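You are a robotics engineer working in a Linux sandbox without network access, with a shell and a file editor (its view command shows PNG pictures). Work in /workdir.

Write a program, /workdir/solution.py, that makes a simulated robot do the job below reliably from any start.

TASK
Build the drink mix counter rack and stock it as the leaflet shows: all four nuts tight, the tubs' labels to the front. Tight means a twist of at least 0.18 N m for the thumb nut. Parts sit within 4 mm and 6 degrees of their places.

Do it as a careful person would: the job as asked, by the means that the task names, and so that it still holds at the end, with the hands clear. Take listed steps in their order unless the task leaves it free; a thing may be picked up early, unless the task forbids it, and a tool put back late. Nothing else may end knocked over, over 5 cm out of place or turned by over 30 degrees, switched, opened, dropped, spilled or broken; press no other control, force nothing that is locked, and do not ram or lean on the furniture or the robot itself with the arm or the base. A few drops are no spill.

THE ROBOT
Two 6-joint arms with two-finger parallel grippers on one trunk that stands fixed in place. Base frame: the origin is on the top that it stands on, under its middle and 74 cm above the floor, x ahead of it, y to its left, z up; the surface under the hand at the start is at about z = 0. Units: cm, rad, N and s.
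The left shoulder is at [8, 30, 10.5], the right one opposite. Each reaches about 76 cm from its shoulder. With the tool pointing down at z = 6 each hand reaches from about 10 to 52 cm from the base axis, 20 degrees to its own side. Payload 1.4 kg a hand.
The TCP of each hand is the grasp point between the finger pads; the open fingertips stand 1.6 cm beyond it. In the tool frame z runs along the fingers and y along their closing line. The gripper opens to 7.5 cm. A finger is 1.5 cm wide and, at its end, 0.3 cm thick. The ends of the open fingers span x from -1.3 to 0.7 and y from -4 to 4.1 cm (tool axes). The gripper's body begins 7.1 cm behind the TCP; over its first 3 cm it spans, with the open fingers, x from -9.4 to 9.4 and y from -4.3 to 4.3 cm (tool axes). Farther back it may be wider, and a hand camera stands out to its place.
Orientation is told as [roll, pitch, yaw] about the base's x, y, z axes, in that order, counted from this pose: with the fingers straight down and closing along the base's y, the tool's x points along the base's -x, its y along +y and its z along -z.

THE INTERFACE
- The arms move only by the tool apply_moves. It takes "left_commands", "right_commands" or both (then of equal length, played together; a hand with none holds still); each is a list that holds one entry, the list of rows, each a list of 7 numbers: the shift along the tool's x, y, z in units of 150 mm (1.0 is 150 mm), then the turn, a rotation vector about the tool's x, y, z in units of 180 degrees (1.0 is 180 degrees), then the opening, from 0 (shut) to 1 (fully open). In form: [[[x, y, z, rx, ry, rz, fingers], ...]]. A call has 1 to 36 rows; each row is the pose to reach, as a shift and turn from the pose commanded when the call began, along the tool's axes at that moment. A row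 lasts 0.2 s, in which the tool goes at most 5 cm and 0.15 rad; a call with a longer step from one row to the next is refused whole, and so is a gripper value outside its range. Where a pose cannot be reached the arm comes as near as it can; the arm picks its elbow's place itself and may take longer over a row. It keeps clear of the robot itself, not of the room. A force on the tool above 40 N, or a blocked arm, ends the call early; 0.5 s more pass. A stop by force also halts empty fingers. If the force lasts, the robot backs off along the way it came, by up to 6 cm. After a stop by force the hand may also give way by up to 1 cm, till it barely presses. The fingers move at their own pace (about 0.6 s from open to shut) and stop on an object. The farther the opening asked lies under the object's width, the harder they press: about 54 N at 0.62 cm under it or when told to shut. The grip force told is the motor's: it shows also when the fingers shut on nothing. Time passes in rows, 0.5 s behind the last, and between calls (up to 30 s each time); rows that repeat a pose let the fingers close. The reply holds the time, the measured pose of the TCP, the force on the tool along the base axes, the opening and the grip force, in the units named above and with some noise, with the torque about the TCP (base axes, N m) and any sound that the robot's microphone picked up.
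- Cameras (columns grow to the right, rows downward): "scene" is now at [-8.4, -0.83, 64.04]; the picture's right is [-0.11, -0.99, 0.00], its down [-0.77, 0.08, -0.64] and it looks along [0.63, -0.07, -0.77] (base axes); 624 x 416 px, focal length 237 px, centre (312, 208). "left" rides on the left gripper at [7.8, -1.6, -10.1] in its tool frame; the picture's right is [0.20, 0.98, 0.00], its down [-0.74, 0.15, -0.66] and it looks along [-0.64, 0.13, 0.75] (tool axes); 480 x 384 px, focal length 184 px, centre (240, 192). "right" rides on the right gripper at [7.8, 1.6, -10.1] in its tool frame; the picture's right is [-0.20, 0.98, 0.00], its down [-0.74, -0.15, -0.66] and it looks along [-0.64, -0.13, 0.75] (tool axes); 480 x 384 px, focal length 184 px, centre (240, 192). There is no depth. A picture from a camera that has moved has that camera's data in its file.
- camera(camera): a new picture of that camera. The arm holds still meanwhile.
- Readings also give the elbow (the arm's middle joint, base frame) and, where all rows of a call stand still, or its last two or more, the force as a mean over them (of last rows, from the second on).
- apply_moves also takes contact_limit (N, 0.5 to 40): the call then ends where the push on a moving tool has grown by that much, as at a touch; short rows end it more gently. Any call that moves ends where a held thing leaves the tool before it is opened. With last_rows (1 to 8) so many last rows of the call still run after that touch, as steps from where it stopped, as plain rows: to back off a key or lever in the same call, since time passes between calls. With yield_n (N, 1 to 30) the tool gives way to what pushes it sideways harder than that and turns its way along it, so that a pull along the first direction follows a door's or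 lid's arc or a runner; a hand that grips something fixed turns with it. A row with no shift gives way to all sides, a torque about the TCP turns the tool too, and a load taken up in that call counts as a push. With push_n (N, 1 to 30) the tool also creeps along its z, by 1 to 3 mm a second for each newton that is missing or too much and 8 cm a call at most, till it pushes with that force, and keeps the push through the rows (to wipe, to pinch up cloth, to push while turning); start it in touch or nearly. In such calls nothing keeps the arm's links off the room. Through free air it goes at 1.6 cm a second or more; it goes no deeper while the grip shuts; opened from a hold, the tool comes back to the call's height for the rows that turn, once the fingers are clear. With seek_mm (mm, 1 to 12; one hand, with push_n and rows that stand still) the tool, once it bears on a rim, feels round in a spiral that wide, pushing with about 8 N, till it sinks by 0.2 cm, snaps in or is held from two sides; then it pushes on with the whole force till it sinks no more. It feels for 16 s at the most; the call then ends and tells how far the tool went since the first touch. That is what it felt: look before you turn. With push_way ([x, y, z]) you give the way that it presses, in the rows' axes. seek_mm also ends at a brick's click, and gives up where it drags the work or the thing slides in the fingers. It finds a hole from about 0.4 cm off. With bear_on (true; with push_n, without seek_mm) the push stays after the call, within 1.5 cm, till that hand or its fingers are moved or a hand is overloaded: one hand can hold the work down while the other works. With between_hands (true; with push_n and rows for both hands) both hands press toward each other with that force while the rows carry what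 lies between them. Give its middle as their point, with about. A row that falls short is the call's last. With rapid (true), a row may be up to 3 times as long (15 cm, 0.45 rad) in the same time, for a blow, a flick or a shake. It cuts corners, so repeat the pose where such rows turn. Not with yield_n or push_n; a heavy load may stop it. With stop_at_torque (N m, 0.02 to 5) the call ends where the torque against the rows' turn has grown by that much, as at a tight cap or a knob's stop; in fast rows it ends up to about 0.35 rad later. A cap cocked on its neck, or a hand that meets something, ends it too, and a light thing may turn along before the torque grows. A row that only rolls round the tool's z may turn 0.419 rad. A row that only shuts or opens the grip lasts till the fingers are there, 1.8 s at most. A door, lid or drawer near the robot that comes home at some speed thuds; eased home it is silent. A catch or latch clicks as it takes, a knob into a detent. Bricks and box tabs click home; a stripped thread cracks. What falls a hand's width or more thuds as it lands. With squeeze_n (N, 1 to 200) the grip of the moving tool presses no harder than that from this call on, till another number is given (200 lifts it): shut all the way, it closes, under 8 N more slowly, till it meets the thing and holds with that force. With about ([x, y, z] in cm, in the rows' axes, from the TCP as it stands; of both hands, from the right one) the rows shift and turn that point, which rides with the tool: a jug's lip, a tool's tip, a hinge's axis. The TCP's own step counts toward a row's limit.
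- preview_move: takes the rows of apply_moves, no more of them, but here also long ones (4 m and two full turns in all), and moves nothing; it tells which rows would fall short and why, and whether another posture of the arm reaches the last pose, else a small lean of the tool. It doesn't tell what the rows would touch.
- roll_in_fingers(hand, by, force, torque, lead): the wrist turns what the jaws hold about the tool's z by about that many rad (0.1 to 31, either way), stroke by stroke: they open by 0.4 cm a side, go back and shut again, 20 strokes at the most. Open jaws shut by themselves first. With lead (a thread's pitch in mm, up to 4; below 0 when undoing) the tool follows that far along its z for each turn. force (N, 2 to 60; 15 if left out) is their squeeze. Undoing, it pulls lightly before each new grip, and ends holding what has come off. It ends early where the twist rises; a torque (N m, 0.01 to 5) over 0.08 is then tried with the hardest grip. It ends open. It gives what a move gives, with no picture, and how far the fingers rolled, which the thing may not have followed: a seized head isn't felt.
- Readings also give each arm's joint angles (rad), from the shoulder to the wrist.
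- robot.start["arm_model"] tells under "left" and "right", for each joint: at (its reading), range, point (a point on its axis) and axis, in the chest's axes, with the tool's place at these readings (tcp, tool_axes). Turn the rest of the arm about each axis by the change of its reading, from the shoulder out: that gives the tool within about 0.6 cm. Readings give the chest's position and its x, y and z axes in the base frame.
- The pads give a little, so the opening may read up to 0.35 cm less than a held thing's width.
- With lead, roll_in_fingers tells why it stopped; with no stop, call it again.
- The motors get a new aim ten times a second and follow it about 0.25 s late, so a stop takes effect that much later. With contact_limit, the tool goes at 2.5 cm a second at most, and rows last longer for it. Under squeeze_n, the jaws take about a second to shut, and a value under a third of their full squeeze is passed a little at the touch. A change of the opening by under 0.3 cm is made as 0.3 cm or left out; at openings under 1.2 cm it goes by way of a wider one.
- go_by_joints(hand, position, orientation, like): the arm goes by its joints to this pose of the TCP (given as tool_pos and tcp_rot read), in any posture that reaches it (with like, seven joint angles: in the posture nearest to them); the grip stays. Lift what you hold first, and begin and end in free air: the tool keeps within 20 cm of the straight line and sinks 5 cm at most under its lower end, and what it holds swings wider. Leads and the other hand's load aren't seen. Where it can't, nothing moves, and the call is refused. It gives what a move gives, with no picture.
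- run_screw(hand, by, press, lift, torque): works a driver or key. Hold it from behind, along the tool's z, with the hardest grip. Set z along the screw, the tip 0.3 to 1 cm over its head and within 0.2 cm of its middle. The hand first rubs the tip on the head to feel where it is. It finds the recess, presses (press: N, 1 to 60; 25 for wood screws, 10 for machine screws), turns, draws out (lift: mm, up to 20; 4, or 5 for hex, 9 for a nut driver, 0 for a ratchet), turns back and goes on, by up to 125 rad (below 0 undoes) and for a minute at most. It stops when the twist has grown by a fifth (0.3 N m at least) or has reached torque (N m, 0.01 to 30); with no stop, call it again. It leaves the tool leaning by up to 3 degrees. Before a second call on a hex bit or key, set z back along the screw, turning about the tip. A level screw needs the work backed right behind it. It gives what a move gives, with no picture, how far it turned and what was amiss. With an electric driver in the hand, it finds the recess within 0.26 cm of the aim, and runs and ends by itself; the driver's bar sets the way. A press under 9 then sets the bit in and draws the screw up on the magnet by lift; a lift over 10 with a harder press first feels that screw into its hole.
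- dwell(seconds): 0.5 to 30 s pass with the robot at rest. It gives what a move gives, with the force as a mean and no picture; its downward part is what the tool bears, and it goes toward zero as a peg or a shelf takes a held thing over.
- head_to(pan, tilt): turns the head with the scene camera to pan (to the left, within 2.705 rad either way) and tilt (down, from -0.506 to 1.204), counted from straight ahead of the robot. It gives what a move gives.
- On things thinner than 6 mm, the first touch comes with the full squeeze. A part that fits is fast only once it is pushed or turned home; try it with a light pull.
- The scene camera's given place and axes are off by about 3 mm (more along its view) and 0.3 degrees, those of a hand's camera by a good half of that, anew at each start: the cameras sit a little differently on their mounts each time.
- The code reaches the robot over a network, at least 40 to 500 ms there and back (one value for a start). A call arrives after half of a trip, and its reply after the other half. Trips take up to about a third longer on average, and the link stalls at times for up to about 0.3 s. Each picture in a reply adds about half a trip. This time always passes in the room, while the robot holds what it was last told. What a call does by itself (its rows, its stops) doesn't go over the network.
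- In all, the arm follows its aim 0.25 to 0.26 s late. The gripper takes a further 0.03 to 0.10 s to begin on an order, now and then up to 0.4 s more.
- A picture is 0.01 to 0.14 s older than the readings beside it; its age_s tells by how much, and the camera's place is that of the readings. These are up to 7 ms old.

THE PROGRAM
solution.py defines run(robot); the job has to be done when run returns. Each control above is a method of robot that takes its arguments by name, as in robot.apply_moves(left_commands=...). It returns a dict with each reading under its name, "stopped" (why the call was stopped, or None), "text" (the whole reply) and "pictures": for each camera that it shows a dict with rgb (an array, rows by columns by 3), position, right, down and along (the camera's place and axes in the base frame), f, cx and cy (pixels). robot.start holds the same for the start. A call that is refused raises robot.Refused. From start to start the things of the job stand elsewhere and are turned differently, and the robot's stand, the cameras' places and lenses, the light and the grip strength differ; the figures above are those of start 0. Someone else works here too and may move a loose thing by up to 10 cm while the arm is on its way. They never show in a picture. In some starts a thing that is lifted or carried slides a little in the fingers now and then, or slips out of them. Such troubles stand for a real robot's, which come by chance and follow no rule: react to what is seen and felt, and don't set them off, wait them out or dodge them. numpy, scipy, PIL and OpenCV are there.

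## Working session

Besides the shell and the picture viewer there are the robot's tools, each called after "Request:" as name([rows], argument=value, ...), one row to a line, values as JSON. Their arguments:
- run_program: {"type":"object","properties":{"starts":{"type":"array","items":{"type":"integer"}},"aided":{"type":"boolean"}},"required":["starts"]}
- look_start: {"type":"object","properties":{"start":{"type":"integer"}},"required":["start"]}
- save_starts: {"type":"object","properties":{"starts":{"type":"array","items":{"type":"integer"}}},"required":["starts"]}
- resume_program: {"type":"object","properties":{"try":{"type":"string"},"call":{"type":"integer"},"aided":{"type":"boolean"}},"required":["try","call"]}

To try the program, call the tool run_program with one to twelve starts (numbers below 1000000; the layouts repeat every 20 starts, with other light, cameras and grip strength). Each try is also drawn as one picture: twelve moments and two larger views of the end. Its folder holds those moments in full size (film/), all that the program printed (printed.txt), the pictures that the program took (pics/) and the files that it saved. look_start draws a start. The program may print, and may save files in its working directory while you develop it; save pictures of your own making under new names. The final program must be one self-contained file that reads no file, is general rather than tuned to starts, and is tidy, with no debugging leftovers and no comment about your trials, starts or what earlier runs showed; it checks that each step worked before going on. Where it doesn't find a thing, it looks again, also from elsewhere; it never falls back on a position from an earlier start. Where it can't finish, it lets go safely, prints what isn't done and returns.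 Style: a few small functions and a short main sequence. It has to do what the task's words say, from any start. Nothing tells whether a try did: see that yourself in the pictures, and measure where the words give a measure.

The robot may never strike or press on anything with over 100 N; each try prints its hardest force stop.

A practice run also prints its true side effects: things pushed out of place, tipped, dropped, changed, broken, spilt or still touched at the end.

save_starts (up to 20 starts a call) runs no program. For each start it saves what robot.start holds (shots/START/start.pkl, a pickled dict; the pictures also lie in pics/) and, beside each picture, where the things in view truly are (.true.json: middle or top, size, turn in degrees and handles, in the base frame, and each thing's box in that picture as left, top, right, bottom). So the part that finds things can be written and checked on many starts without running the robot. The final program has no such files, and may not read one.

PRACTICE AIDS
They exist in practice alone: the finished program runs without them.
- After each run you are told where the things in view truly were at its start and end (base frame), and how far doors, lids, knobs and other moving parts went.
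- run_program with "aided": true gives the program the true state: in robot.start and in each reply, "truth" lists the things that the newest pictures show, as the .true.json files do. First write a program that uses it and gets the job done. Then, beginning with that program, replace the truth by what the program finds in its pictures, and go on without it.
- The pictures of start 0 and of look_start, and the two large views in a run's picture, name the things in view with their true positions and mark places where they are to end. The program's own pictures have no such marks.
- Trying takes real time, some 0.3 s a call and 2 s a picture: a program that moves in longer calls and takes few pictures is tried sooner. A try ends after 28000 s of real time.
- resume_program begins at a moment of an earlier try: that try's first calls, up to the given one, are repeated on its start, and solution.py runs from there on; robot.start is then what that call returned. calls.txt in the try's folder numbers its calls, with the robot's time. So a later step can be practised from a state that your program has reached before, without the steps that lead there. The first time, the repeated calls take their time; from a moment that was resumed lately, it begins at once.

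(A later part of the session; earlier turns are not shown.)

```bash
cd /workdir; ls -la . src tools runs
```

```text
.:
total 44
drwxr-xr-x  9 agent agent 4096 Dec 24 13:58 .
drwxr-xr-x 22 root  root  4096 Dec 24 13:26 ..
drwxr-xr-x  2 agent agent 4096 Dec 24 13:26 pics
drwxr-xr-x 11 agent agent 4096 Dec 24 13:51 runs
drwxr-xr-x 22 agent agent 4096 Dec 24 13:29 shots
-rw-r--r--  1 agent agent 3365 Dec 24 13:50 solution.py
drwxr-xr-x  2 agent agent 4096 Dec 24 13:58 src
drwxr-xr-x  3 agent agent 4096 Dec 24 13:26 start0
drwxr-xr-x  2 agent agent 4096 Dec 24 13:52 tools
drwxr-xr-x  2 agent agent 4096 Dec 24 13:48 view

runs:
total 44
drwxr-xr-x 11 agent agent 4096 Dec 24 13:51 .
drwxr-xr-x  9 agent agent 4096 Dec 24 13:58 ..
drwxr-xr-x  3 agent agent 4096 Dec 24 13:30 002_start1
drwxr-xr-x  4 agent agent 4096 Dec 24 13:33 003_start0
drwxr-xr-x  4 agent agent 4096 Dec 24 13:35 004_start0
drwxr-xr-x  4 agent agent 4096 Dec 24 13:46 005_start0
drwxr-xr-x  4 agent agent 4096 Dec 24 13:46 005_start20
drwxr-xr-x  4 agent agent 4096 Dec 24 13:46 005_start40
drwxr-xr-x  4 agent agent 4096 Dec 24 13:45 005_start60
drwxr-xr-x  4 agent agent 4096 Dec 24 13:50 006_start0
drwxr-xr-x  4 agent agent 4096 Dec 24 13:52 007_start0

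src:
total 52
drwxr-xr-x 2 agent agent  4096 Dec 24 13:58 .
drwxr-xr-x 9 agent agent  4096 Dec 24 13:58 ..
-rw-r--r-- 1 agent agent  8891 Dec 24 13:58 a_shapes.py
-rw-r--r-- 1 agent agent 15073 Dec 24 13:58 b_belief.py
-rw-r--r-- 1 agent agent 13481 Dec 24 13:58 c_arm.py

tools:
total 92
drwxr-xr-x 2 agent agent 4096 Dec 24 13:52 .
drwxr-xr-x 9 agent agent 4096 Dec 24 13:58 ..
-rw-r--r-- 1 agent agent 1001 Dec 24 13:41 b1.py
-rw-r--r-- 1 agent agent 3211 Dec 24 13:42 b2.py
-rw-r--r-- 1 agent agent  894 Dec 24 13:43 b3.py
-rw-r--r-- 1 agent agent 1010 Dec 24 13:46 b4.py
-rw-r--r-- 1 agent agent 2319 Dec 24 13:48 b5.py
-rw-r--r-- 1 agent agent 1215 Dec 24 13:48 b6.py
-rw-r--r-- 1 agent agent  774 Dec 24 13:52 b7.py
-rw-r--r-- 1 agent agent  633 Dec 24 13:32 e1.py
-rw-r--r-- 1 agent agent 1056 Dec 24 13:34 e2.py
-rw-r--r-- 1 agent agent 1291 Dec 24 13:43 e3.py
-rw-r--r-- 1 agent agent 1411 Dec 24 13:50 e4.py
-rw-r--r-- 1 agent agent 1932 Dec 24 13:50 explib.py
-rw-r--r-- 1 agent agent 1578 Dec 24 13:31 kin.py
-rw-r--r-- 1 agent agent  741 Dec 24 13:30 layouts.py
-rw-r--r-- 1 agent agent 2530 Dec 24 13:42 models0.py
-rw-r--r-- 1 agent agent  755 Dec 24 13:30 mont.py
-rw-r--r-- 1 agent agent  705 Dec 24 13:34 showlog.py
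-rw-r--r-- 1 agent agent  835 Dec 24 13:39 vis0.py
-rw-r--r-- 1 agent agent 7716 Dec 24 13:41 vis1.py
-rw-r--r-- 1 agent agent 1012 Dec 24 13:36 zoom.py
```

```bash
cd /workdir; cat src/a_shapes.py
```

```text
"""Builds the drink mix counter rack and stocks it.

Lengths are in cm and angles in rad; a pose is a 4 x 4 matrix, a twist is (shift, turn). One Kalman filter holds
the calibration of arms and cameras and the poses of all parts; every picture updates it by the parts' edges.
"""
import itertools

import cv2
import numpy as np
from scipy.sparse.csgraph import dijkstra
from scipy.spatial.transform import Rotation

DEG = np.pi / 180
RANDOM = np.random.default_rng(0)
norm = np.linalg.norm


class Trouble(Exception):
    """A step did not work."""


# ---------------------------------------------------------------- poses

def pose(axes=np.eye(3), place=(0, 0, 0)):
    T = np.eye(4)
    T[:3, :3], T[:3, 3] = axes, place
    return T


def shift(x=0, y=0, z=0):
    return pose(place=(x, y, z))


def turn(x=0, y=0, z=0):
    return pose(Rotation.from_rotvec([x, y, z]).as_matrix())


def planar(x, y, yaw, z=0):
    return shift(x, y, z) @ turn(z=yaw)


def inv(T):
    return pose(T[:3, :3].T, -T[:3, :3].T @ T[:3, 3])


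def carry(T, points):
    return np.asarray(points, float) @ T[:3, :3].T + T[:3, 3]


def from_twist(v):
    return shift(*v[:3]) @ turn(*v[3:])


def to_twist(T):
    return np.r_[T[:3, 3], Rotation.from_matrix(T[:3, :3]).as_rotvec()]


def between(A, B, part):
    return A @ from_twist(part * to_twist(inv(A) @ B))


def cross_matrix(v):
    return np.cross(np.eye(3), v)


def adjoint(T):
    """Turns a twist in T's axes into one in the outer frame."""
    R = T[:3, :3]
    return np.block([[R, cross_matrix(T[:3, 3]) @ R], [np.zeros((3, 3)), R]])


def yaw_of(T):
    return np.arctan2(T[1, 0], T[0, 0])


def lean_of(T):
    return np.arccos(np.clip(T[2, 2], -1, 1))


def wrap(angle):
    return (angle + np.pi) % (2 * np.pi) - np.pi


def spread(cm, degrees):
    """Six standard deviations from one or three for the shift and one or three for the turn."""
    return np.r_[np.broadcast_to(cm, 3), np.broadcast_to(degrees, 3) * DEG]


DOWN = pose(np.diag([-1.0, 1, -1]))


def pointing(place, yaw, pitch=0.0, roll=0.0):
    """A tool pose: fingers down, the camera's side away from `yaw`, tips swung toward `yaw` by `pitch`."""
    return shift(*place) @ turn(z=yaw) @ turn(x=roll) @ turn(y=-pitch) @ DOWN


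# ---------------------------------------------------------------- the parts' shapes

class Shape:
    """Boxes (x, y, z ranges), upright rounds (x, y, radius, bottom, top) and hole rims (x, y, radius, z)."""

    def __init__(self, boxes=(), rounds=(), rims=()):
        boxes = np.array(boxes, float).reshape(-1, 3, 2)
        self.low, self.high = boxes.min(2), boxes.max(2)
        self.rounds = list(rounds)
        circles = [*rims, *[(x, y, r, z) for x, y, r, *ends in rounds if r > 0.5 for z in ends]]
        pieces = [*self.box_edges(), *[piece for circle in circles for piece in self.circle_edges(*circle)]]
        self.middles, self.halves = np.array(pieces).transpose(1, 0, 2)
        self.centre = (self.middles.min(0) + self.middles.max(0)) / 2
        self.radius = norm(self.middles - self.centre, axis=1).max() + 0.5

    def box_edges(self):
        """Short pieces (middle, half vector) of those box edges that are edges of the whole."""
        for low, high, axis in [(l, h, a) for l, h in zip(self.low, self.high) for a in range(3)]:
            along, u, v = np.roll(np.eye(3), -axis, 0)
            size = high - low
            count = max(1, round(size[axis]))
            half = along * size / count / 2
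            around = np.array([[t * half + 0.02 * (i * u + j * v) for i in (-1, 1) for j in (-1, 1)]
                               for t in (-0.7, 0.7)])
            for i, j, k in itertools.product((0, 1), (0, 1), range(count)):
                middle = low + size * (i * u + j * v) + half * (2 * k + 1)
                probes = (middle + around)[:, :, None]
                filled = ((probes > self.low) & (probes < self.high)).all(3).any(2).sum(1)
                if (filled % 2).all():
                    yield middle, half

    @staticmethod
    def circle_edges(x, y, r, z):
        count = 24 if r > 1 else 12
        for a in np.arange(count) * 2 * np.pi / count:
            yield (x + r * np.cos(a), y + r * np.sin(a), z), np.array([-np.sin(a), np.cos(a), 0]) * r * np.pi / count

    def edges(self, eye):
        """All edge pieces, with the rounds' outlines as they show from the eye."""
        middles, halves = [self.middles], [self.halves]
        for x, y, r, bottom, top in self.rounds:
            away = eye[:2] - (x, y)
            sides = np.arctan2(away[1], away[0]) + np.array([-1, 1]) * np.arccos(min(1, r / norm(away)))
            count = max(2, round(top - bottom + 1))
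            heights = bottom + (np.arange(count) + 0.5) / count * (top - bottom)
            middles.append([(x + r * np.cos(a), y + r * np.sin(a), z) for a in sides for z in heights])
            halves.append([(0, 0, (top - bottom) / count / 2)] * (2 * count))
        return np.concatenate(middles), np.concatenate(halves)

    def hides(self, eye, points, skin=0.015):
        """Which points the shape hides from the eye."""
        rays = points - eye
        rays[abs(rays) < 1e-9] = 1e-9
        a, b = (self.low + skin - eye) / rays[:, None], (self.high - skin - eye) / rays[:, None]
        enter, leave = np.minimum(a, b).max(2), np.maximum(a, b).min(2)
        hidden = ((enter < leave) & (enter < 1) & (leave > 0)).any(1)
        for x, y, r, bottom, top in self.rounds:
            start = eye[:2] - (x, y)
            square, mixed = (rays[:, :2] ** 2).sum(1), rays[:, :2] @ start
            root = np.sqrt(np.maximum(mixed ** 2 - square * (start @ start - (r - 2 * skin) ** 2), 0))
            a, b = (bottom + skin - eye[2]) / rays[:, 2], (top - skin - eye[2]) / rays[:, 2]
            enter = np.maximum((-mixed - root) / square, np.minimum(a, b))
            leave = np.minimum((-mixed + root) / square, np.maximum(a, b))
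            hidden |= (enter < leave) & (enter < 1) & (leave > 0)
        return hidden

    def distance(self, points):
        """From each point to the shape; below zero inside."""
        gaps = [np.maximum(low - points, points - high) for low, high in zip(self.low, self.high)]
        gaps += [np.c_[norm(points[:, :2] - (x, y), axis=1) - r, np.maximum(bottom - points[:, 2], points[:, 2] - top)]
                 for x, y, r, bottom, top in self.rounds]
        return np.min([norm(np.maximum(g, 0), axis=1) + np.minimum(g.max(1), 0) for g in gaps], axis=0)

    def outline(self, spacing=1.2):
        """Points along the edges, thinned out."""
        _, chosen = np.unique(np.round(self.middles / spacing), axis=0, return_index=True)
        return self.middles[chosen]


# The rack's axes: x across it, y from the orange front edge to the back, z up. Origins lie in the bottom faces.
SPAN = 10.7
PLATE, CHANNEL_TOP, CHANNEL_Y = 1.0, 2.6, 0.25
STEPS = {"lower": (-4.5, 4.45), "upper": (2.9, 10.35)}
STUD = 1.65
SLOT_Y, SLOT_BOTTOM, POST_TOP = 7.6, 16.4, 19.4
SHELF_FLOOR, POCKET = 0.4, 5.35
NOTCH, SIGN_HEIGHT = 1.8, 7.2
NUT_HEIGHT, TUB_HEIGHT = 1.5, 6.2
BAR = (-0.6, 0.6)

SHAPES = {
    "base": Shape([[(-12.5, 12.5), (-9.25, 9.75), (0, PLATE)], [(-12.35, 12.35), (-9.75, -9.25), (0, 0.8)]]
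                  + [[(x + side * 0.73, x + side * 1.07), (-8.7, 9.2), (0.5, CHANNEL_TOP)]
                     for x in (-SPAN, SPAN) for side in (-1, 1)]
                  + [[(x - 1.07, x + 1.07), ends, (0.5, CHANNEL_TOP)]
                     for x in (-SPAN, SPAN) for ends in ((-8.72, -8.37), (8.87, 9.22))]),
    "frame": Shape([[BAR, (-8.5, 8.5), (0, 2.5)], [BAR, (-8.5, 1.1), (0, STEPS["lower"][1])],
                    [BAR, (-0.7, 1.1), (0, STEPS["upper"][1])], [BAR, (-0.7, 8.5), (8.55, STEPS["upper"][1])],
                    [BAR, (6.75, 8.5), (0, SLOT_BOTTOM)], [BAR, (6.75, 7.35), (0, POST_TOP)],
                    [BAR, (7.87, 8.5), (0, POST_TOP)]],
                   rounds=[(0, y, 0.25, z, z + STUD) for y, z in STEPS.values()]),
    "shelf": Shape([[(-12.5, 12.5), (-2.8, 2.8), (0, SHELF_FLOOR)]]
                   + [[(-8.45, 8.45), (side * 2.45, side * 2.8), (0, 1.78)] for side in (-1, 1)]
                   + [[(x - 0.14, x + 0.14), (-2.7, 2.7), (0, 1.12)] for x in (-8, -2.7, 2.7, 8)],
                   rims=[(x, 0, 0.34, SHELF_FLOOR) for x in (-SPAN, SPAN)]),
    "sign": Shape([[(-12.5, 12.5), (-0.2, 0.2), (NOTCH, SIGN_HEIGHT)], [(-9.75, 9.75), (-0.2, 0.2), (0, SIGN_HEIGHT)]]),
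    "nut": Shape(rounds=[(0, 0, 1.27, 0.55, NUT_HEIGHT), (0, 0, 0.67, 0, 0.55)], rims=[(0, 0, 0.28, NUT_HEIGHT)]),
    "tub": Shape(rounds=[(0, 0, 1.95, 0, 4.5), (0, 0, 2.13, 4.5, TUB_HEIGHT)]),
    "holder": Shape([[(-7.05, 7.05), (-9.45, 9.45), (0, PLATE)]]
                    + [[(x + side * gap, x + side * (gap + 0.6)), (-8.35, 8.35), (0, 2.6)]
                       for x, gap in ((-5.2, 0.37), (0, 0.78), (5.2, 0.78)) for side in (-1, 1)]),
}
```

```bash
cd /workdir; cat src/b_belief.py
```

```text
# ---------------------------------------------------------------- what is known, and how well

class Belief:
    """The filter's covariance. Each member keeps its own mean, and has `slots`, `mean` and `nudge`."""

    def __init__(self):
        self.cov = np.zeros((0, 0))
        self.members = []

    def join(self, member, sigma):
        first = len(self.cov)
        self.cov = np.pad(self.cov, (0, len(sigma)))
        self.members.append(member)
        slots = np.arange(first, len(self.cov))
        self.loosen(slots, sigma)
        return slots

    def loosen(self, slots, sigma, keep=1.0):
        self.cov[slots] *= np.reshape(keep, (-1, 1))
        self.cov[:, slots] *= keep
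        self.cov[slots, slots] += np.square(sigma)

    def means(self):
        return [member.mean for member in self.members]

    def set_means(self, means, change=None):
        for member, mean in zip(self.members, means):
            member.mean = mean
            if change is not None:
                member.nudge(change[member.slots])

    def measure(self, H, surprise, sigma):
        gain = self.cov @ H.T @ np.linalg.inv(H @ self.cov @ H.T + np.diag(np.square(sigma)))
        self.set_means(self.means(), gain @ surprise)
        self.shrink(gain @ H @ self.cov)

    def shrink(self, amount):
        self.cov -= (amount + amount.T) / 2


class Thing:
    """A part, whose pose is kept in its parent's frame: the table's (None), a hand's or another part's."""

    def __init__(self, belief, kind, local, sigma, parent=None, flavour=None):
        self.belief, self.kind, self.flavour, self.parent = belief, kind, flavour, parent
        self.shape, self.mean = SHAPES[kind], local
        self.slots = belief.join(self, sigma)
        self.placed = False

    def __str__(self):
        return f"{self.flavour} {self.kind}" if self.flavour else self.kind

    def nudge(self, change):
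        if change.any():
            self.mean = self.mean @ from_twist(change)

    def pose(self):
        return self.parent.pose() @ self.mean if self.parent else self.mean

    def place(self):
        return self.pose()[:3, 3]

    def jacobian(self):
        J = self.parent.jacobian() if self.parent else np.zeros((6, len(self.belief.cov)))
        J[:, self.slots] += adjoint(self.pose())
        return J

    def relative_jacobian(self, other):
        """How this part's twist against another member, in its own axes, hangs on the filter's state."""
        return adjoint(inv(self.pose())) @ (self.jacobian() - (other.jacobian() if other else 0))

    def rides_on(self, other):
        return self is other or isinstance(self.parent, Thing) and self.parent.rides_on(other) or self.parent is other

    def attach(self, parent):
        change = np.eye(len(self.belief.cov))
        change[self.slots] = self.relative_jacobian(parent)
        self.belief.cov = change @ self.belief.cov @ change.T
        self.mean = inv(parent.pose()) @ self.pose() if parent else self.pose()
        self.parent = parent

    def loosen(self, sigma):
        self.belief.loosen(self.slots, sigma)

    def put(self, parent, local, sigma):
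        """Forgets where it was."""
        self.parent, self.mean = parent, local
        self.belief.loosen(self.slots, sigma, keep=0.0)

    def pin(self, local, sigma):
        """Tells the filter where it must lie; a sigma may be huge where nothing is known."""
        H = np.zeros((6, len(self.belief.cov)))
        H[:, self.slots] = np.eye(6)
        self.belief.measure(H, to_twist(inv(self.mean) @ local), sigma)


class Head:
    """The scene camera, a little off its given pose."""

    def __init__(self, belief):
        self.belief, self.mean, self.given = belief, np.zeros(6), np.eye(4)
        self.slots = belief.join(self, spread((0.3, 0.3, 0.5), 0.3))

    def nudge(self, change):
        self.mean = self.mean + change

    def camera_pose(self):
        return self.given @ from_twist(self.mean)

    def camera_jacobian(self):
        J = np.zeros((6, len(self.belief.cov)))
        J[:, self.slots] = adjoint(self.camera_pose())
        return J


# ---------------------------------------------------------------- pictures

def given_pose(picture):
    axes = Rotation.from_matrix(np.array([picture["right"], picture["down"], picture["along"]]).T)
    return pose(axes.as_matrix(), picture["position"])


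class Lens:
    def __init__(self, picture):
        self.focal = picture["f"]
        self.centre = np.array([picture["cx"], picture["cy"]]) - 0.5
        self.height, self.width = picture["rgb"].shape[:2]

    def project(self, points):
        return points[..., :2] / np.maximum(points[..., 2:], 0.5) * self.focal + self.centre

    def rays(self, pixels):
        pixels = np.atleast_2d(pixels)
        return np.c_[(pixels - self.centre) / self.focal, np.ones(len(pixels))]

    def index(self, pixels):
        whole = np.rint(pixels).astype(int)
        return np.clip(whole[..., 1], 0, self.height - 1), np.clip(whole[..., 0], 0, self.width - 1)

    def open_part(self, hulls=()):
        """A mask of the picture without its border and without the hulls (points in the camera's frame)."""
        mask = np.zeros((self.height, self.width), np.uint8)
        for hull in hulls:
            cv2.fillConvexPoly(mask, cv2.convexHull(np.rint(self.project(hull)).astype(np.int32)), 1)
        mask = cv2.dilate(mask, np.ones((7, 7)))
        mask[:3] = mask[-3:] = mask[:, :3] = mask[:, -3:] = 1
        return mask == 0


class View(Lens):
    """A picture, ready for looking up edges."""
    BINS = 12

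    def __init__(self, picture, owner, hulls=()):
        super().__init__(picture)
        self.owner, self.free, self.rgb = owner, self.open_part(hulls), picture["rgb"]
        self.smooth = cv2.GaussianBlur(self.rgb.astype(np.float32), (0, 0), 0.6)
        gain = 19 / (cv2.GaussianBlur(self.smooth.mean(2), (0, 0), 4)[..., None] + 50)
        self.slope_x, self.slope_y = cv2.Sobel(self.smooth, -1, 1, 0) * gain, cv2.Sobel(self.smooth, -1, 0, 1) * gain
        self.edge_maps = None

    def edge_distance(self, pixels, tangents):
        """How far each pixel lies from an edge that runs along its tangent."""
        if self.edge_maps is None:
            x, y = self.slope_x, self.slope_y
            xx, xy, yy = (cv2.GaussianBlur((a * b).mean(2), (0, 0), 0.7) for a, b in ((x, x), (x, y), (y, y)))
            angle, size = np.arctan2(2 * xy, xx - yy) / 2, 10 * np.sqrt(np.hypot(xx - yy, 2 * xy))
            edges = cv2.Canny((size * np.cos(angle)).astype(np.int16), (size * np.sin(angle)).astype(np.int16),
                              30, 60, L2gradient=True) > 0
            alike = [edges & self.free & (abs(np.sin(angle - k * np.pi / self.BINS)) < 0.25) for k in range(self.BINS)]
            self.edge_maps = np.array([cv2.distanceTransform(np.uint8(~e), cv2.DIST_L2, 3) for e in alike])
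        bins = np.rint(np.arctan2(tangents[..., 0], -tangents[..., 1]) * self.BINS / np.pi).astype(int) % self.BINS
        return self.edge_maps[(bins, *self.index(pixels))]

    def mismatch(self, pixels, tangents, cap):
        """From 0 to 1: how badly each set of edge pieces (the last axis) fits the picture."""
        cost = np.minimum(self.edge_distance(pixels, tangents) / cap, 1)
        return np.where(self.free[self.index(pixels)], cost, 0.65).mean(-1)

    def nearest_edges(self, pixels, tangents, reach):
        """For each edge piece: its normal, the way along that to an edge of the picture, and a weight."""
        normals = np.c_[-tangents[:, 1], tangents[:, 0]] / norm(tangents, axis=1)[:, None]
        steps = np.arange(-reach - 0.5, reach + 0.6, 0.5)
        probes = (pixels[:, None, None] + steps[:, None, None] * normals[:, None, None]
                  + np.array([[-0.75], [-0.25], [0.25], [0.75]]) * tangents[:, None, None])
        probes = probes.astype(np.float32).reshape(len(pixels), -1, 2)
        slope = sum(cv2.remap(part, probes, None, cv2.INTER_CUBIC) * normals[:, k, None, None]
                    for k, part in enumerate((self.slope_x, self.slope_y)))
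        size = np.sqrt((slope.reshape(len(pixels), -1, 4, 3).mean(2) ** 2).mean(2))
        before, at, after = size[:, :-2], size[:, 1:-1], size[:, 2:]
        merit = (at > before) * (at >= after) * (at > 2.5) * at / (at + 12) * np.exp(-1.5 * (steps[1:-1] / reach) ** 2)
        best = np.arange(len(pixels)), merit.argmax(1)
        found = merit[best] > 0
        bend = np.minimum(before[best] - 2 * at[best] + after[best], -1e-6)
        way = steps[best[1] + 1] + 0.25 * (before[best] - after[best]) / bend
        return normals, way * found, found * at[best] / (at[best] + 8)


def hidden(eye, points, solids, balls):
    """Which points lie behind one of the solids (shape, pose) or balls (x, y, z, radius)."""
    rays = points - eye
    length = norm(rays, axis=1)
    centres = np.r_[balls[:, :3], np.reshape([carry(T, shape.centre) for shape, T in solids], (-1, 3))] - eye
    radii = np.r_[balls[:, 3], [shape.radius for shape, _ in solids]]
    along = np.clip(rays @ centres.T / length[:, None], 0, length[:, None])
    pierced = (centres ** 2).sum(1) - 2 * along * (rays @ centres.T) / length[:, None] + along ** 2 < radii ** 2
    result = pierced[:, :len(balls)].any(1)
    for (shape, T), near in zip(solids, pierced[:, len(balls):].T):
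        near = near & ~result
        if near.any():
            result[near] = shape.hides(carry(inv(T), eye), carry(inv(T), points[near]))
    return result


class Sighting:
    """The edge pieces of one part that a view should show."""

    def __init__(self, view, thing, solids, balls):
        self.view, self.thing = view, thing
        T, eye = thing.pose(), view.owner.camera_pose()[:3, 3]
        self.middles, self.halves = thing.shape.edges(carry(inv(T), eye))
        self.update()
        shown = view.free[view.index(self.pixels)] & (self.points[:, 2] > 3) & (norm(self.tangents, axis=1) > 0.4)
        if shown.any():
            shown[shown] = ~hidden(eye, carry(T, self.middles[shown]), solids, balls)
        self.middles, self.halves, self.count = self.middles[shown], self.halves[shown], shown.sum()
        self.update()
        self.quality = 0.0

    def update(self):
        """Projects the pieces, and finds how their pixels go with a twist of the part."""
        M = inv(self.view.owner.camera_pose()) @ self.thing.pose()
        self.points = carry(M, self.middles)
        self.pixels = self.view.project(self.points)
        self.tangents = self.view.project(carry(M, self.middles + self.halves)) - self.pixels
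        depth = np.maximum(self.points[:, 2], 0.5)[:, None, None]
        by_shift = (M[:2, :3] - self.points[:, :2, None] / depth * M[2, :3]) * self.view.focal / depth
        self.flow = np.concatenate([by_shift, np.cross(self.middles[:, None], by_shift)], axis=2)

    def by_state(self):
        return adjoint(inv(self.thing.pose())) @ (self.thing.jacobian() - self.view.owner.camera_jacobian())

    def doubt(self):
        """The expected error of the projection, in pixels."""
        H = self.by_state()
        return np.sqrt(np.einsum("nij,jk,nik->n", self.flow, H @ self.thing.belief.cov @ H.T, self.flow).mean())


def anneal(cost, samples, sigma, cap, rounds=7, crowd=1500):
    """Narrows the samples down to the one of least cost(samples, cap); cap is in pixels and shrinks."""
    for k in range(rounds):
        best = samples[np.argsort(cost(samples, max(2.5, cap * 0.72 ** k)))[:crowd // 40]]
        noise = RANDOM.normal(size=(crowd, len(sigma))) * sigma * 0.35 * 0.66 ** k
        samples = np.r_[best, best[RANDOM.integers(len(best), size=crowd)] + noise]
    return best[0]


def coarse_fit(belief, sightings):
    """The likely change of state that lays the sightings best on the picture's edges."""
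    view, H = sightings[0].view, np.vstack([s.by_state() for s in sightings])
    values, vectors = np.linalg.eigh(H @ belief.cov @ H.T)
    useful = values > 1e-10
    root = vectors[:, useful] * np.sqrt(values[useful])
    flow = np.concatenate([s.flow @ root[6 * k:6 * k + 6] for k, s in enumerate(sightings)])
    some = RANDOM.permutation(len(flow))[:160]
    pixels, tangents = (np.concatenate([getattr(s, name) for s in sightings])[some] for name in ("pixels", "tangents"))
    left, sizes, right = np.linalg.svd(flow[some].reshape(-1, root.shape[1]), full_matrices=False)
    modes = (left * sizes)[:, :7].T

    def cost(z, cap):
        return view.mismatch(pixels + (z @ modes).reshape(len(z), -1, 2), tangents, cap) + 0.003 * (z ** 2).sum(1)

    sigma = np.ones(len(modes))
    z = anneal(cost, RANDOM.normal(size=(5000, len(modes))) * 1.3, sigma, min(14, 2 + sizes[0] / np.sqrt(len(some))))
    return belief.cov @ H.T @ (vectors[:, useful] / np.sqrt(values[useful])) @ right[:7].T @ z


def fit(belief, sight, things, needed=0.5):
    """Updates the filter by the edges of these things, if they show where they may be. `sight` makes a Sighting."""
    before, change = belief.means(), np.zeros(len(belief.cov))
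    sightings = [s for s in map(sight, things) if s.count >= 10]
    if sightings and np.mean([s.doubt() for s in sightings]) > 1.3:
        change = coarse_fit(belief, sightings)
    for stage, reach in enumerate((3, 3, 2, 2, 1.5, 1.5)):
        belief.set_means(before, change)
        if stage in (0, 3):
            sightings = [s for s in map(sight, things) if s.count >= 10]
        if not sightings:
            break
        for s in sightings:
            s.update()
        H = np.vstack([s.by_state() for s in sightings])
        slop = np.diag(np.concatenate([spread(0.02, 0.02 / s.thing.shape.radius / DEG) for s in sightings]) ** 2)
        prior, so_far = H @ belief.cov @ H.T + slop, H @ change
        edges = [s.view.nearest_edges(s.pixels, s.tangents, reach) for s in sightings]
        step = np.zeros(len(H))
        for _ in range(4):
            information, pull = np.zeros_like(prior), np.zeros(len(H))
            for k, (s, (normals, way, weight)) in enumerate(zip(sightings, edges)):
                own, J = slice(6 * k, 6 * k + 6), np.einsum("ni,nij->nj", normals, s.flow)
                miss = way - J @ step[own]
                s.quality = np.mean((weight > 0) & (abs(miss) < 0.8))
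                weight = 1.5 * weight / (1 + (miss / (0.3 * reach)) ** 2) * (stage < 3 or s.quality > 0.8 * needed)
                information[own, own], pull[own] = J.T * weight @ J, J.T * weight @ way
            blend = np.linalg.inv(np.eye(len(H)) + information @ prior)
            force = blend @ (pull + information @ so_far)
            step = prior @ force - so_far
        change = belief.cov @ H.T @ force
    if sightings and np.average([s.quality for s in sightings], weights=[s.count for s in sightings]) >= needed:
        belief.set_means(before, change)
        belief.shrink(belief.cov @ H.T @ blend @ information @ H @ belief.cov)
    else:
        belief.set_means(before)
        for s in sightings:
            s.quality = min(s.quality, needed - 0.01)
    return {s.thing: s for s in sightings}
```

```bash
cd /workdir; cat src/c_arm.py
```

```text
# ---------------------------------------------------------------- the arms

JOINTS = [0, 1, 3, 4, 5, 6]
FRICTION = np.array([0.18, 0.5, 0.4, 0.2, 0.2, 0.2]) * DEG
FULL_GAP, TIP = 7.5, 1.6
FINGER_HULL = np.array([(x, y, TIP + 0.05) for x in (-0.7, 0.7) for y in (0, 0.3)]
                       + [(x, y, z) for x in (-2.6, 0.9) for y in (0, 2.6) for z in (-5.6, -6.5)])
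BODY_HULL = np.array([(x, y, z) for x in (-1, 1.4) for y in (-6.6, 6.6) for z in (-6.6, -11)] + [(2, 0, -12.5)])
FINGER_BALLS = np.array([(x, y, z, r) for y, z, r in ((0.25, 1.25, 0.33), (0.35, 0.3, 0.42), (0.5, -0.9, 0.55))
                         for x in (-0.38, 0.38)] + [(0, 0.8, -2.5, 1.0), (0, 1.1, -4, 1.4), (0, 1.3, -5.8, 1.8)])
BODY_BALLS = np.array([(x, y, -9, 2.2) for x in (-1.5, 1.5) for y in (-3, 0, 3)]
                      + [(0, 0, -12.5, 3.3), (0, 0, -15.5, 3.3), (4.5, 0, -12.5, 1.8)])


class Arm:
    """An arm's kinematics, its calibration and its moves.

    The calibration is: the twists of its foot and of its camera's mount, and for each joint an offset, sag by
    gravity's torque, play taken up by gravity, play taken up by the last motion, and a passing remainder.
    """
    FOOT, MOUNT, TERMS, PASSING = slice(0, 6), slice(6, 12), slice(12, 42), slice(36, 42)
    REMAINDER = np.array([0.06, 0.04, 0.04, 0.08, 0.08, 0.1]) * DEG

    def __init__(self, robot, belief, side):
        self.robot, self.belief, self.side, self.sign = robot, belief, side, 1 if side == "left" else -1
        start = robot.start
        model, chest = start["arm_model"][side], pose(np.array(start["chest axes"]).T, start["chest position"])
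        self.home, self.limits = np.array(model["at"])[JOINTS], np.array(model["range"])[JOINTS]
        self.pivots = carry(chest, model["point"])[JOINTS]
        self.axes = np.array(model["axis"])[JOINTS] @ chest[:3, :3].T
        self.axes /= norm(self.axes, axis=1)[:, None]
        self.screws = np.zeros((6, 4, 4))
        for screw, axis, pivot in zip(self.screws, self.axes, self.pivots):
            screw[:3, :3], screw[:3, 3] = cross_matrix(axis), np.cross(pivot, axis)
        self.tool = chest @ pose(Rotation.from_matrix(np.array(model["tool_axes"]).T).as_matrix(), model["tcp"])
        self.lens = Lens(start["pictures"][side])
        self.mount = inv(self.read_pose(start)) @ given_pose(start["pictures"][side])
        self.mean = np.zeros(42)
        self.slots = belief.join(self, np.r_[
            spread((1.2, 0.8, 0.5), (0.6, 0.8, 0.3)), spread(0.18, 0.2), np.array([1, 1, 1.2, 2.5, 2, 4]) * DEG,
            np.array([0, 0.1, 0.15, 0.8, 1, 0]) * DEG, np.array([0, 0, 0, 0.15, 0.15, 0]) * DEG,
            np.array([0.1, 0.02, 0.02, 0.03, 0.04, 0.06]) * DEG, self.REMAINDER])
        self.q, self.lead, self.drift = self.home, np.zeros(6), np.zeros(6)
        self.opening, self.held = FULL_GAP, None
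        self.read(start)

    # kinematics

    def links(self, Q):
        """For each row of joint angles, how each link has moved from home."""
        angle = (np.atleast_2d(Q) - self.home)[..., None, None]
        moves = np.eye(4) + np.sin(angle) * self.screws + (1 - np.cos(angle)) * (self.screws @ self.screws)
        for k in range(1, 6):
            moves[:, k] = moves[:, k - 1] @ moves[:, k]
        return moves

    def nominal(self, Q):
        return self.links(Q)[:, 5] @ self.tool

    def joint_lines(self, moves):
        turned = moves[..., :3, :3]
        return ((turned @ self.pivots[..., None])[..., 0] + moves[..., :3, 3], (turned @ self.axes[..., None])[..., 0])

    def error_terms(self, Q, drift=0.0):
        """What the joints' five kinds of error are proportional to."""
        moves = self.links(Q)
        points, axes = self.joint_lines(moves)
        masses = np.stack([(points[:, 1] + points[:, 2]) / 2, (points[:, 2] + points[:, 3]) / 2, points[:, 3],
                           points[:, 4], (moves[:, 5] @ self.tool @ [0, 0, -10, 1])[:, :3]], 1)
        borne = np.triu(np.ones((6, 5)), -1) * [1.3, 1.0, 0.4, 0.4, 0.7]
        levers = borne @ masses - borne.sum(1)[:, None] * points
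        torque = (np.cross(levers, [0, 0, -0.098]) * axes).sum(2)
        ones = np.ones_like(torque)
        return np.stack([ones, torque, np.tanh(torque / 0.1), ones * drift, ones], 1)

    def joint_errors(self, Q, drift=0.0):
        return (self.error_terms(Q, drift) * self.mean[self.TERMS].reshape(5, 6)).sum(1)

    def foot(self):
        at = shift(*self.pivots[0])
        return at @ from_twist(self.mean[self.FOOT]) @ inv(at)

    def true_links(self, Q, drift=0.0):
        return self.foot() @ self.links(Q + self.joint_errors(Q, drift))

    def pose(self):
        return self.true_links(self.q, self.drift)[0, 5] @ self.tool

    def jacobian(self):
        J = np.zeros((6, 42))
        points, axes = self.joint_lines(self.true_links(self.q, self.drift))
        by_joint = np.r_[np.cross(points[0], axes[0]).T, axes[0].T]
        J[:, self.FOOT] = adjoint(self.foot() @ shift(*self.pivots[0]))
        J[:, self.TERMS] = np.tile(by_joint, 5) * self.error_terms(self.q, self.drift).ravel()
        whole = np.zeros((6, len(self.belief.cov)))
        whole[:, self.slots] = J
        return whole

    def true_mount(self):
        return self.mount @ from_twist(self.mean[self.MOUNT])

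    def camera_pose(self):
        return self.pose() @ self.true_mount()

    def camera_jacobian(self):
        J = self.jacobian()
        J[:, self.slots[self.MOUNT]] = adjoint(self.camera_pose())
        return J

    def nudge(self, change):
        self.mean = self.mean + change

    def solve_nominal(self, targets, seed=None):
        """Joint angles for the nominal arm, and whether they reach the targets."""
        if seed is None:
            wrist = targets[:, :2, 3] - 17 * targets[:, :2, 2] - self.pivots[0, :2]
            bearing = np.arctan2(wrist[:, 1], wrist[:, 0])
            Q = np.tile([0, 0.3, 1.5, 1.0, np.pi / 2, 0], (len(targets), 1))
            Q[:, 0] = bearing * self.axes[0, 2]
            Q[:, 5] = wrap(np.arctan2(-targets[:, 0, 1], targets[:, 1, 1]) - bearing) * self.sign
        else:
            Q = np.tile(seed, (len(targets), 1))
        for _ in range(18):
            moves = self.links(Q)
            T, (points, axes) = moves[:, 5] @ self.tool, self.joint_lines(moves)
            miss = np.c_[targets[:, :3, 3] - T[:, :3, 3],
                         15 * Rotation.from_matrix(targets[:, :3, :3] @ T[:, :3, :3].transpose(0, 2, 1)).as_rotvec()]
            if abs(miss).max() < 1e-4:
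                break
            J = np.concatenate([np.cross(axes, T[:, None, :3, 3] - points), 15 * axes], 2)
            step = np.linalg.solve(J @ J.transpose(0, 2, 1) + 0.05 * np.eye(6), J @ miss[..., None])[..., 0]
            Q = Q + step / np.maximum(1, abs(step).max(1, keepdims=True) / 0.5)
        return wrap(Q), abs(miss).max(1) < 0.02

    def solve(self, targets, seed=None):
        """Motor angles for true tool poses, and each one's room to the joints' ends (below 0: out of reach)."""
        Q, reached = self.solve_nominal(inv(self.foot()) @ np.reshape(targets, (-1, 4, 4)), seed)
        Q = Q - self.joint_errors(Q - self.joint_errors(Q))
        low, high = self.limits.T + [[0, 0, 0.15, 0, 0.3, 0], [0, 0, 0, 0, -0.3, 0]]
        return Q, np.where(reached, np.minimum(Q - low, high - Q).min(1), -1)

    def balls(self, Q, gap):
        """Balls (x, y, z, radius) that stand for the arm, for each row of angles. The fingers' come last."""
        moves = self.true_links(np.atleast_2d(Q))
        points, _ = self.joint_lines(moves)
        shoulder, elbow, wrist = points[:, 1], points[:, 2], points[:, 3]
        forearm = elbow + moves[:, 2, :3, :3] @ self.forearm_offset()
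        limbs = [(shoulder + t * (elbow - shoulder), 4.2) for t in (0, 0.25, 0.5, 0.75)] + [(elbow, 5.5)]
        limbs += [(forearm + t * (wrist - forearm), 4.0) for t in (0, 0.2, 0.4, 0.6, 0.8, 1)] + [(points[:, 4], 3.8)]
        fingers = FINGER_BALLS + [0, gap / 2, 0, 0]
        hand = np.r_[BODY_BALLS, [(*self.mount[:3, 3], 2.2)], fingers, fingers * [-1, -1, 1, 1]]
        T = moves[:, 5] @ self.tool
        centres = np.concatenate([np.stack([p for p, _ in limbs], 1),
                                  hand[:, :3] @ T[:, :3, :3].transpose(0, 2, 1) + T[:, None, :3, 3]], 1)
        radii = np.r_[[r for _, r in limbs], hand[:, 3]]
        return np.concatenate([centres, np.broadcast_to(radii[:, None], (len(T), len(radii), 1))], 2)

    def forearm_offset(self):
        """The forearm begins 6 cm beside the elbow's axis."""
        along = self.pivots[3] - self.pivots[2]
        return carry(turn(*self.axes[2] * -76 * DEG), 6 * along / norm(along))

    def hulls(self, gap):
        """The gripper as its own camera sees it."""
        finger = FINGER_HULL + [0, gap / 2, 0]
        return [carry(inv(self.true_mount()), hull) for hull in (finger, finger * [1, -1, 1], BODY_HULL)]

    # readings

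    def read_pose(self, reply):
        axes = Rotation.from_euler("xyz", reply[self.side + "_tcp_rot"]).as_matrix()
        return pose(axes, reply[self.side + "_tool_pos"]) @ DOWN

    def read(self, reply):
        self.reply, self.gap = reply, reply[self.side + "_finger_gap"]
        self.note_pose(self.read_pose(reply), np.array(reply[self.side + "_joint angles"])[JOINTS])

    def note_pose(self, T, seed):
        q = self.solve_nominal(T[None], seed)[0][0]
        went, self.q = q - self.q, q
        self.lead = self.lead - went
        self.drift = np.clip(self.drift + went / (0.1 * DEG), -1, 1)
        keep = np.exp(-0.02 - abs(went).max() / 0.1)
        self.mean = np.r_[self.mean[:36], self.mean[self.PASSING] * keep]
        self.belief.loosen(self.slots[self.PASSING], self.REMAINDER * np.sqrt(1 - keep ** 2), keep)

    def force(self):
        return np.array(self.reply.get(self.side + "_mean force", self.reply[self.side + "_ft_force"]))

    # moves

    def send(self, aims, **options):
        """One call with a row for each set of commanded angles; returns why it was stopped, or None."""
        origin = inv(self.nominal(self.q + self.lead)[0])
        rows = [[*to_twist(origin @ T) / ([15] * 3 + [np.pi] * 3), self.opening / FULL_GAP] for T in self.nominal(aims)]
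        reply = self.robot.apply_moves(**{self.side + "_commands": [np.array(rows).tolist()]}, **options)
        self.lead = aims[-1] - self.q
        self.read(reply)
        if reply["stopped"] or "push_n" in options:
            self.lead = np.zeros(6)
        return reply["stopped"]

    def follow(self, path, free=True, **options):
        """Goes through the motor angles of the path, a row each, leading each joint by its friction."""
        aims, last, lead = [], self.q, self.lead
        for q in path:
            going = abs(q - last) > 0.025 * DEG
            lead = np.where(going, np.sign(q - last) * FRICTION, lead)
            last = np.where(going, q, last)
            aims.append(last + lead)
        for rows in np.array_split(np.array(aims), (len(aims) + 35) // 36):
            before = self.q
            stopped = self.send(rows, **options)
            if stopped:
                return stopped
        if free:
            self.lead = np.where(abs(self.q - before) > 0.1 * DEG, np.clip(self.lead, -FRICTION, FRICTION), self.lead)
            self.lead = np.where(abs(self.q - before) > 2 * DEG, lead, self.lead)
        return None

    def travel(self, corners, speed):
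        """Goes along straight lines in joint space, gently starting and stopping, at `speed` cm a row."""
        corners = np.array([self.q, *corners])
        fine = np.concatenate([np.linspace(a, b, 30) for a, b in zip(corners, corners[1:])])
        T = self.nominal(fine)
        turns = (Rotation.from_matrix(T[:-1, :3, :3]).inv() * Rotation.from_matrix(T[1:, :3, :3])).magnitude()
        effort = np.r_[0, np.cumsum(np.maximum(norm(np.diff(T[:, :3, 3], axis=0), axis=1) / speed, turns / 0.115))]
        count = int(effort[-1]) + 3
        pace = np.minimum(1, np.minimum(np.arange(1, count + 1), np.arange(count, 0, -1)) / 2.5)
        marks = np.cumsum(pace) / pace.sum() * effort[-1]
        return self.follow(np.array([np.interp(marks, effort, column) for column in fine.T]).T)

    def line(self, target, step=1.0, turn_step=0.1):
        """Motor angles along the straight way to a true pose."""
        here = self.pose()
        way = to_twist(inv(here) @ target)
        count = int(max(norm(way[:3]) / step, norm(way[3:]) / turn_step)) + 1
        Q, room = self.solve([between(here, target, k / count) for k in range(count + 1)], self.q)
        if room[-1] < -0.03:
            raise Trouble(f"the {self.side} hand cannot reach that far")
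        return Q[1:] + (self.q - Q[0])

    def slide(self, target, step=1.0, **options):
        return self.follow(self.line(target, step), **options)

    def miss(self, target, lever=8.0):
        way = to_twist(inv(self.pose()) @ target)
        return np.hypot(norm(way[:3]), lever * norm(way[3:]))

    def settle(self, target, within=0.06, lever=8.0):
        """Corrects the pose till it is that near to the target, or four times."""
        for _ in range(4):
            if self.miss(target, lever) > within:
                self.slide(target)

    def grip(self, gap, force=200):
        self.opening = min(gap, FULL_GAP)
        self.send([self.q + self.lead], squeeze_n=force)

    def rest(self, seconds=0.5):
        self.read(self.robot.dwell(seconds=seconds))
```

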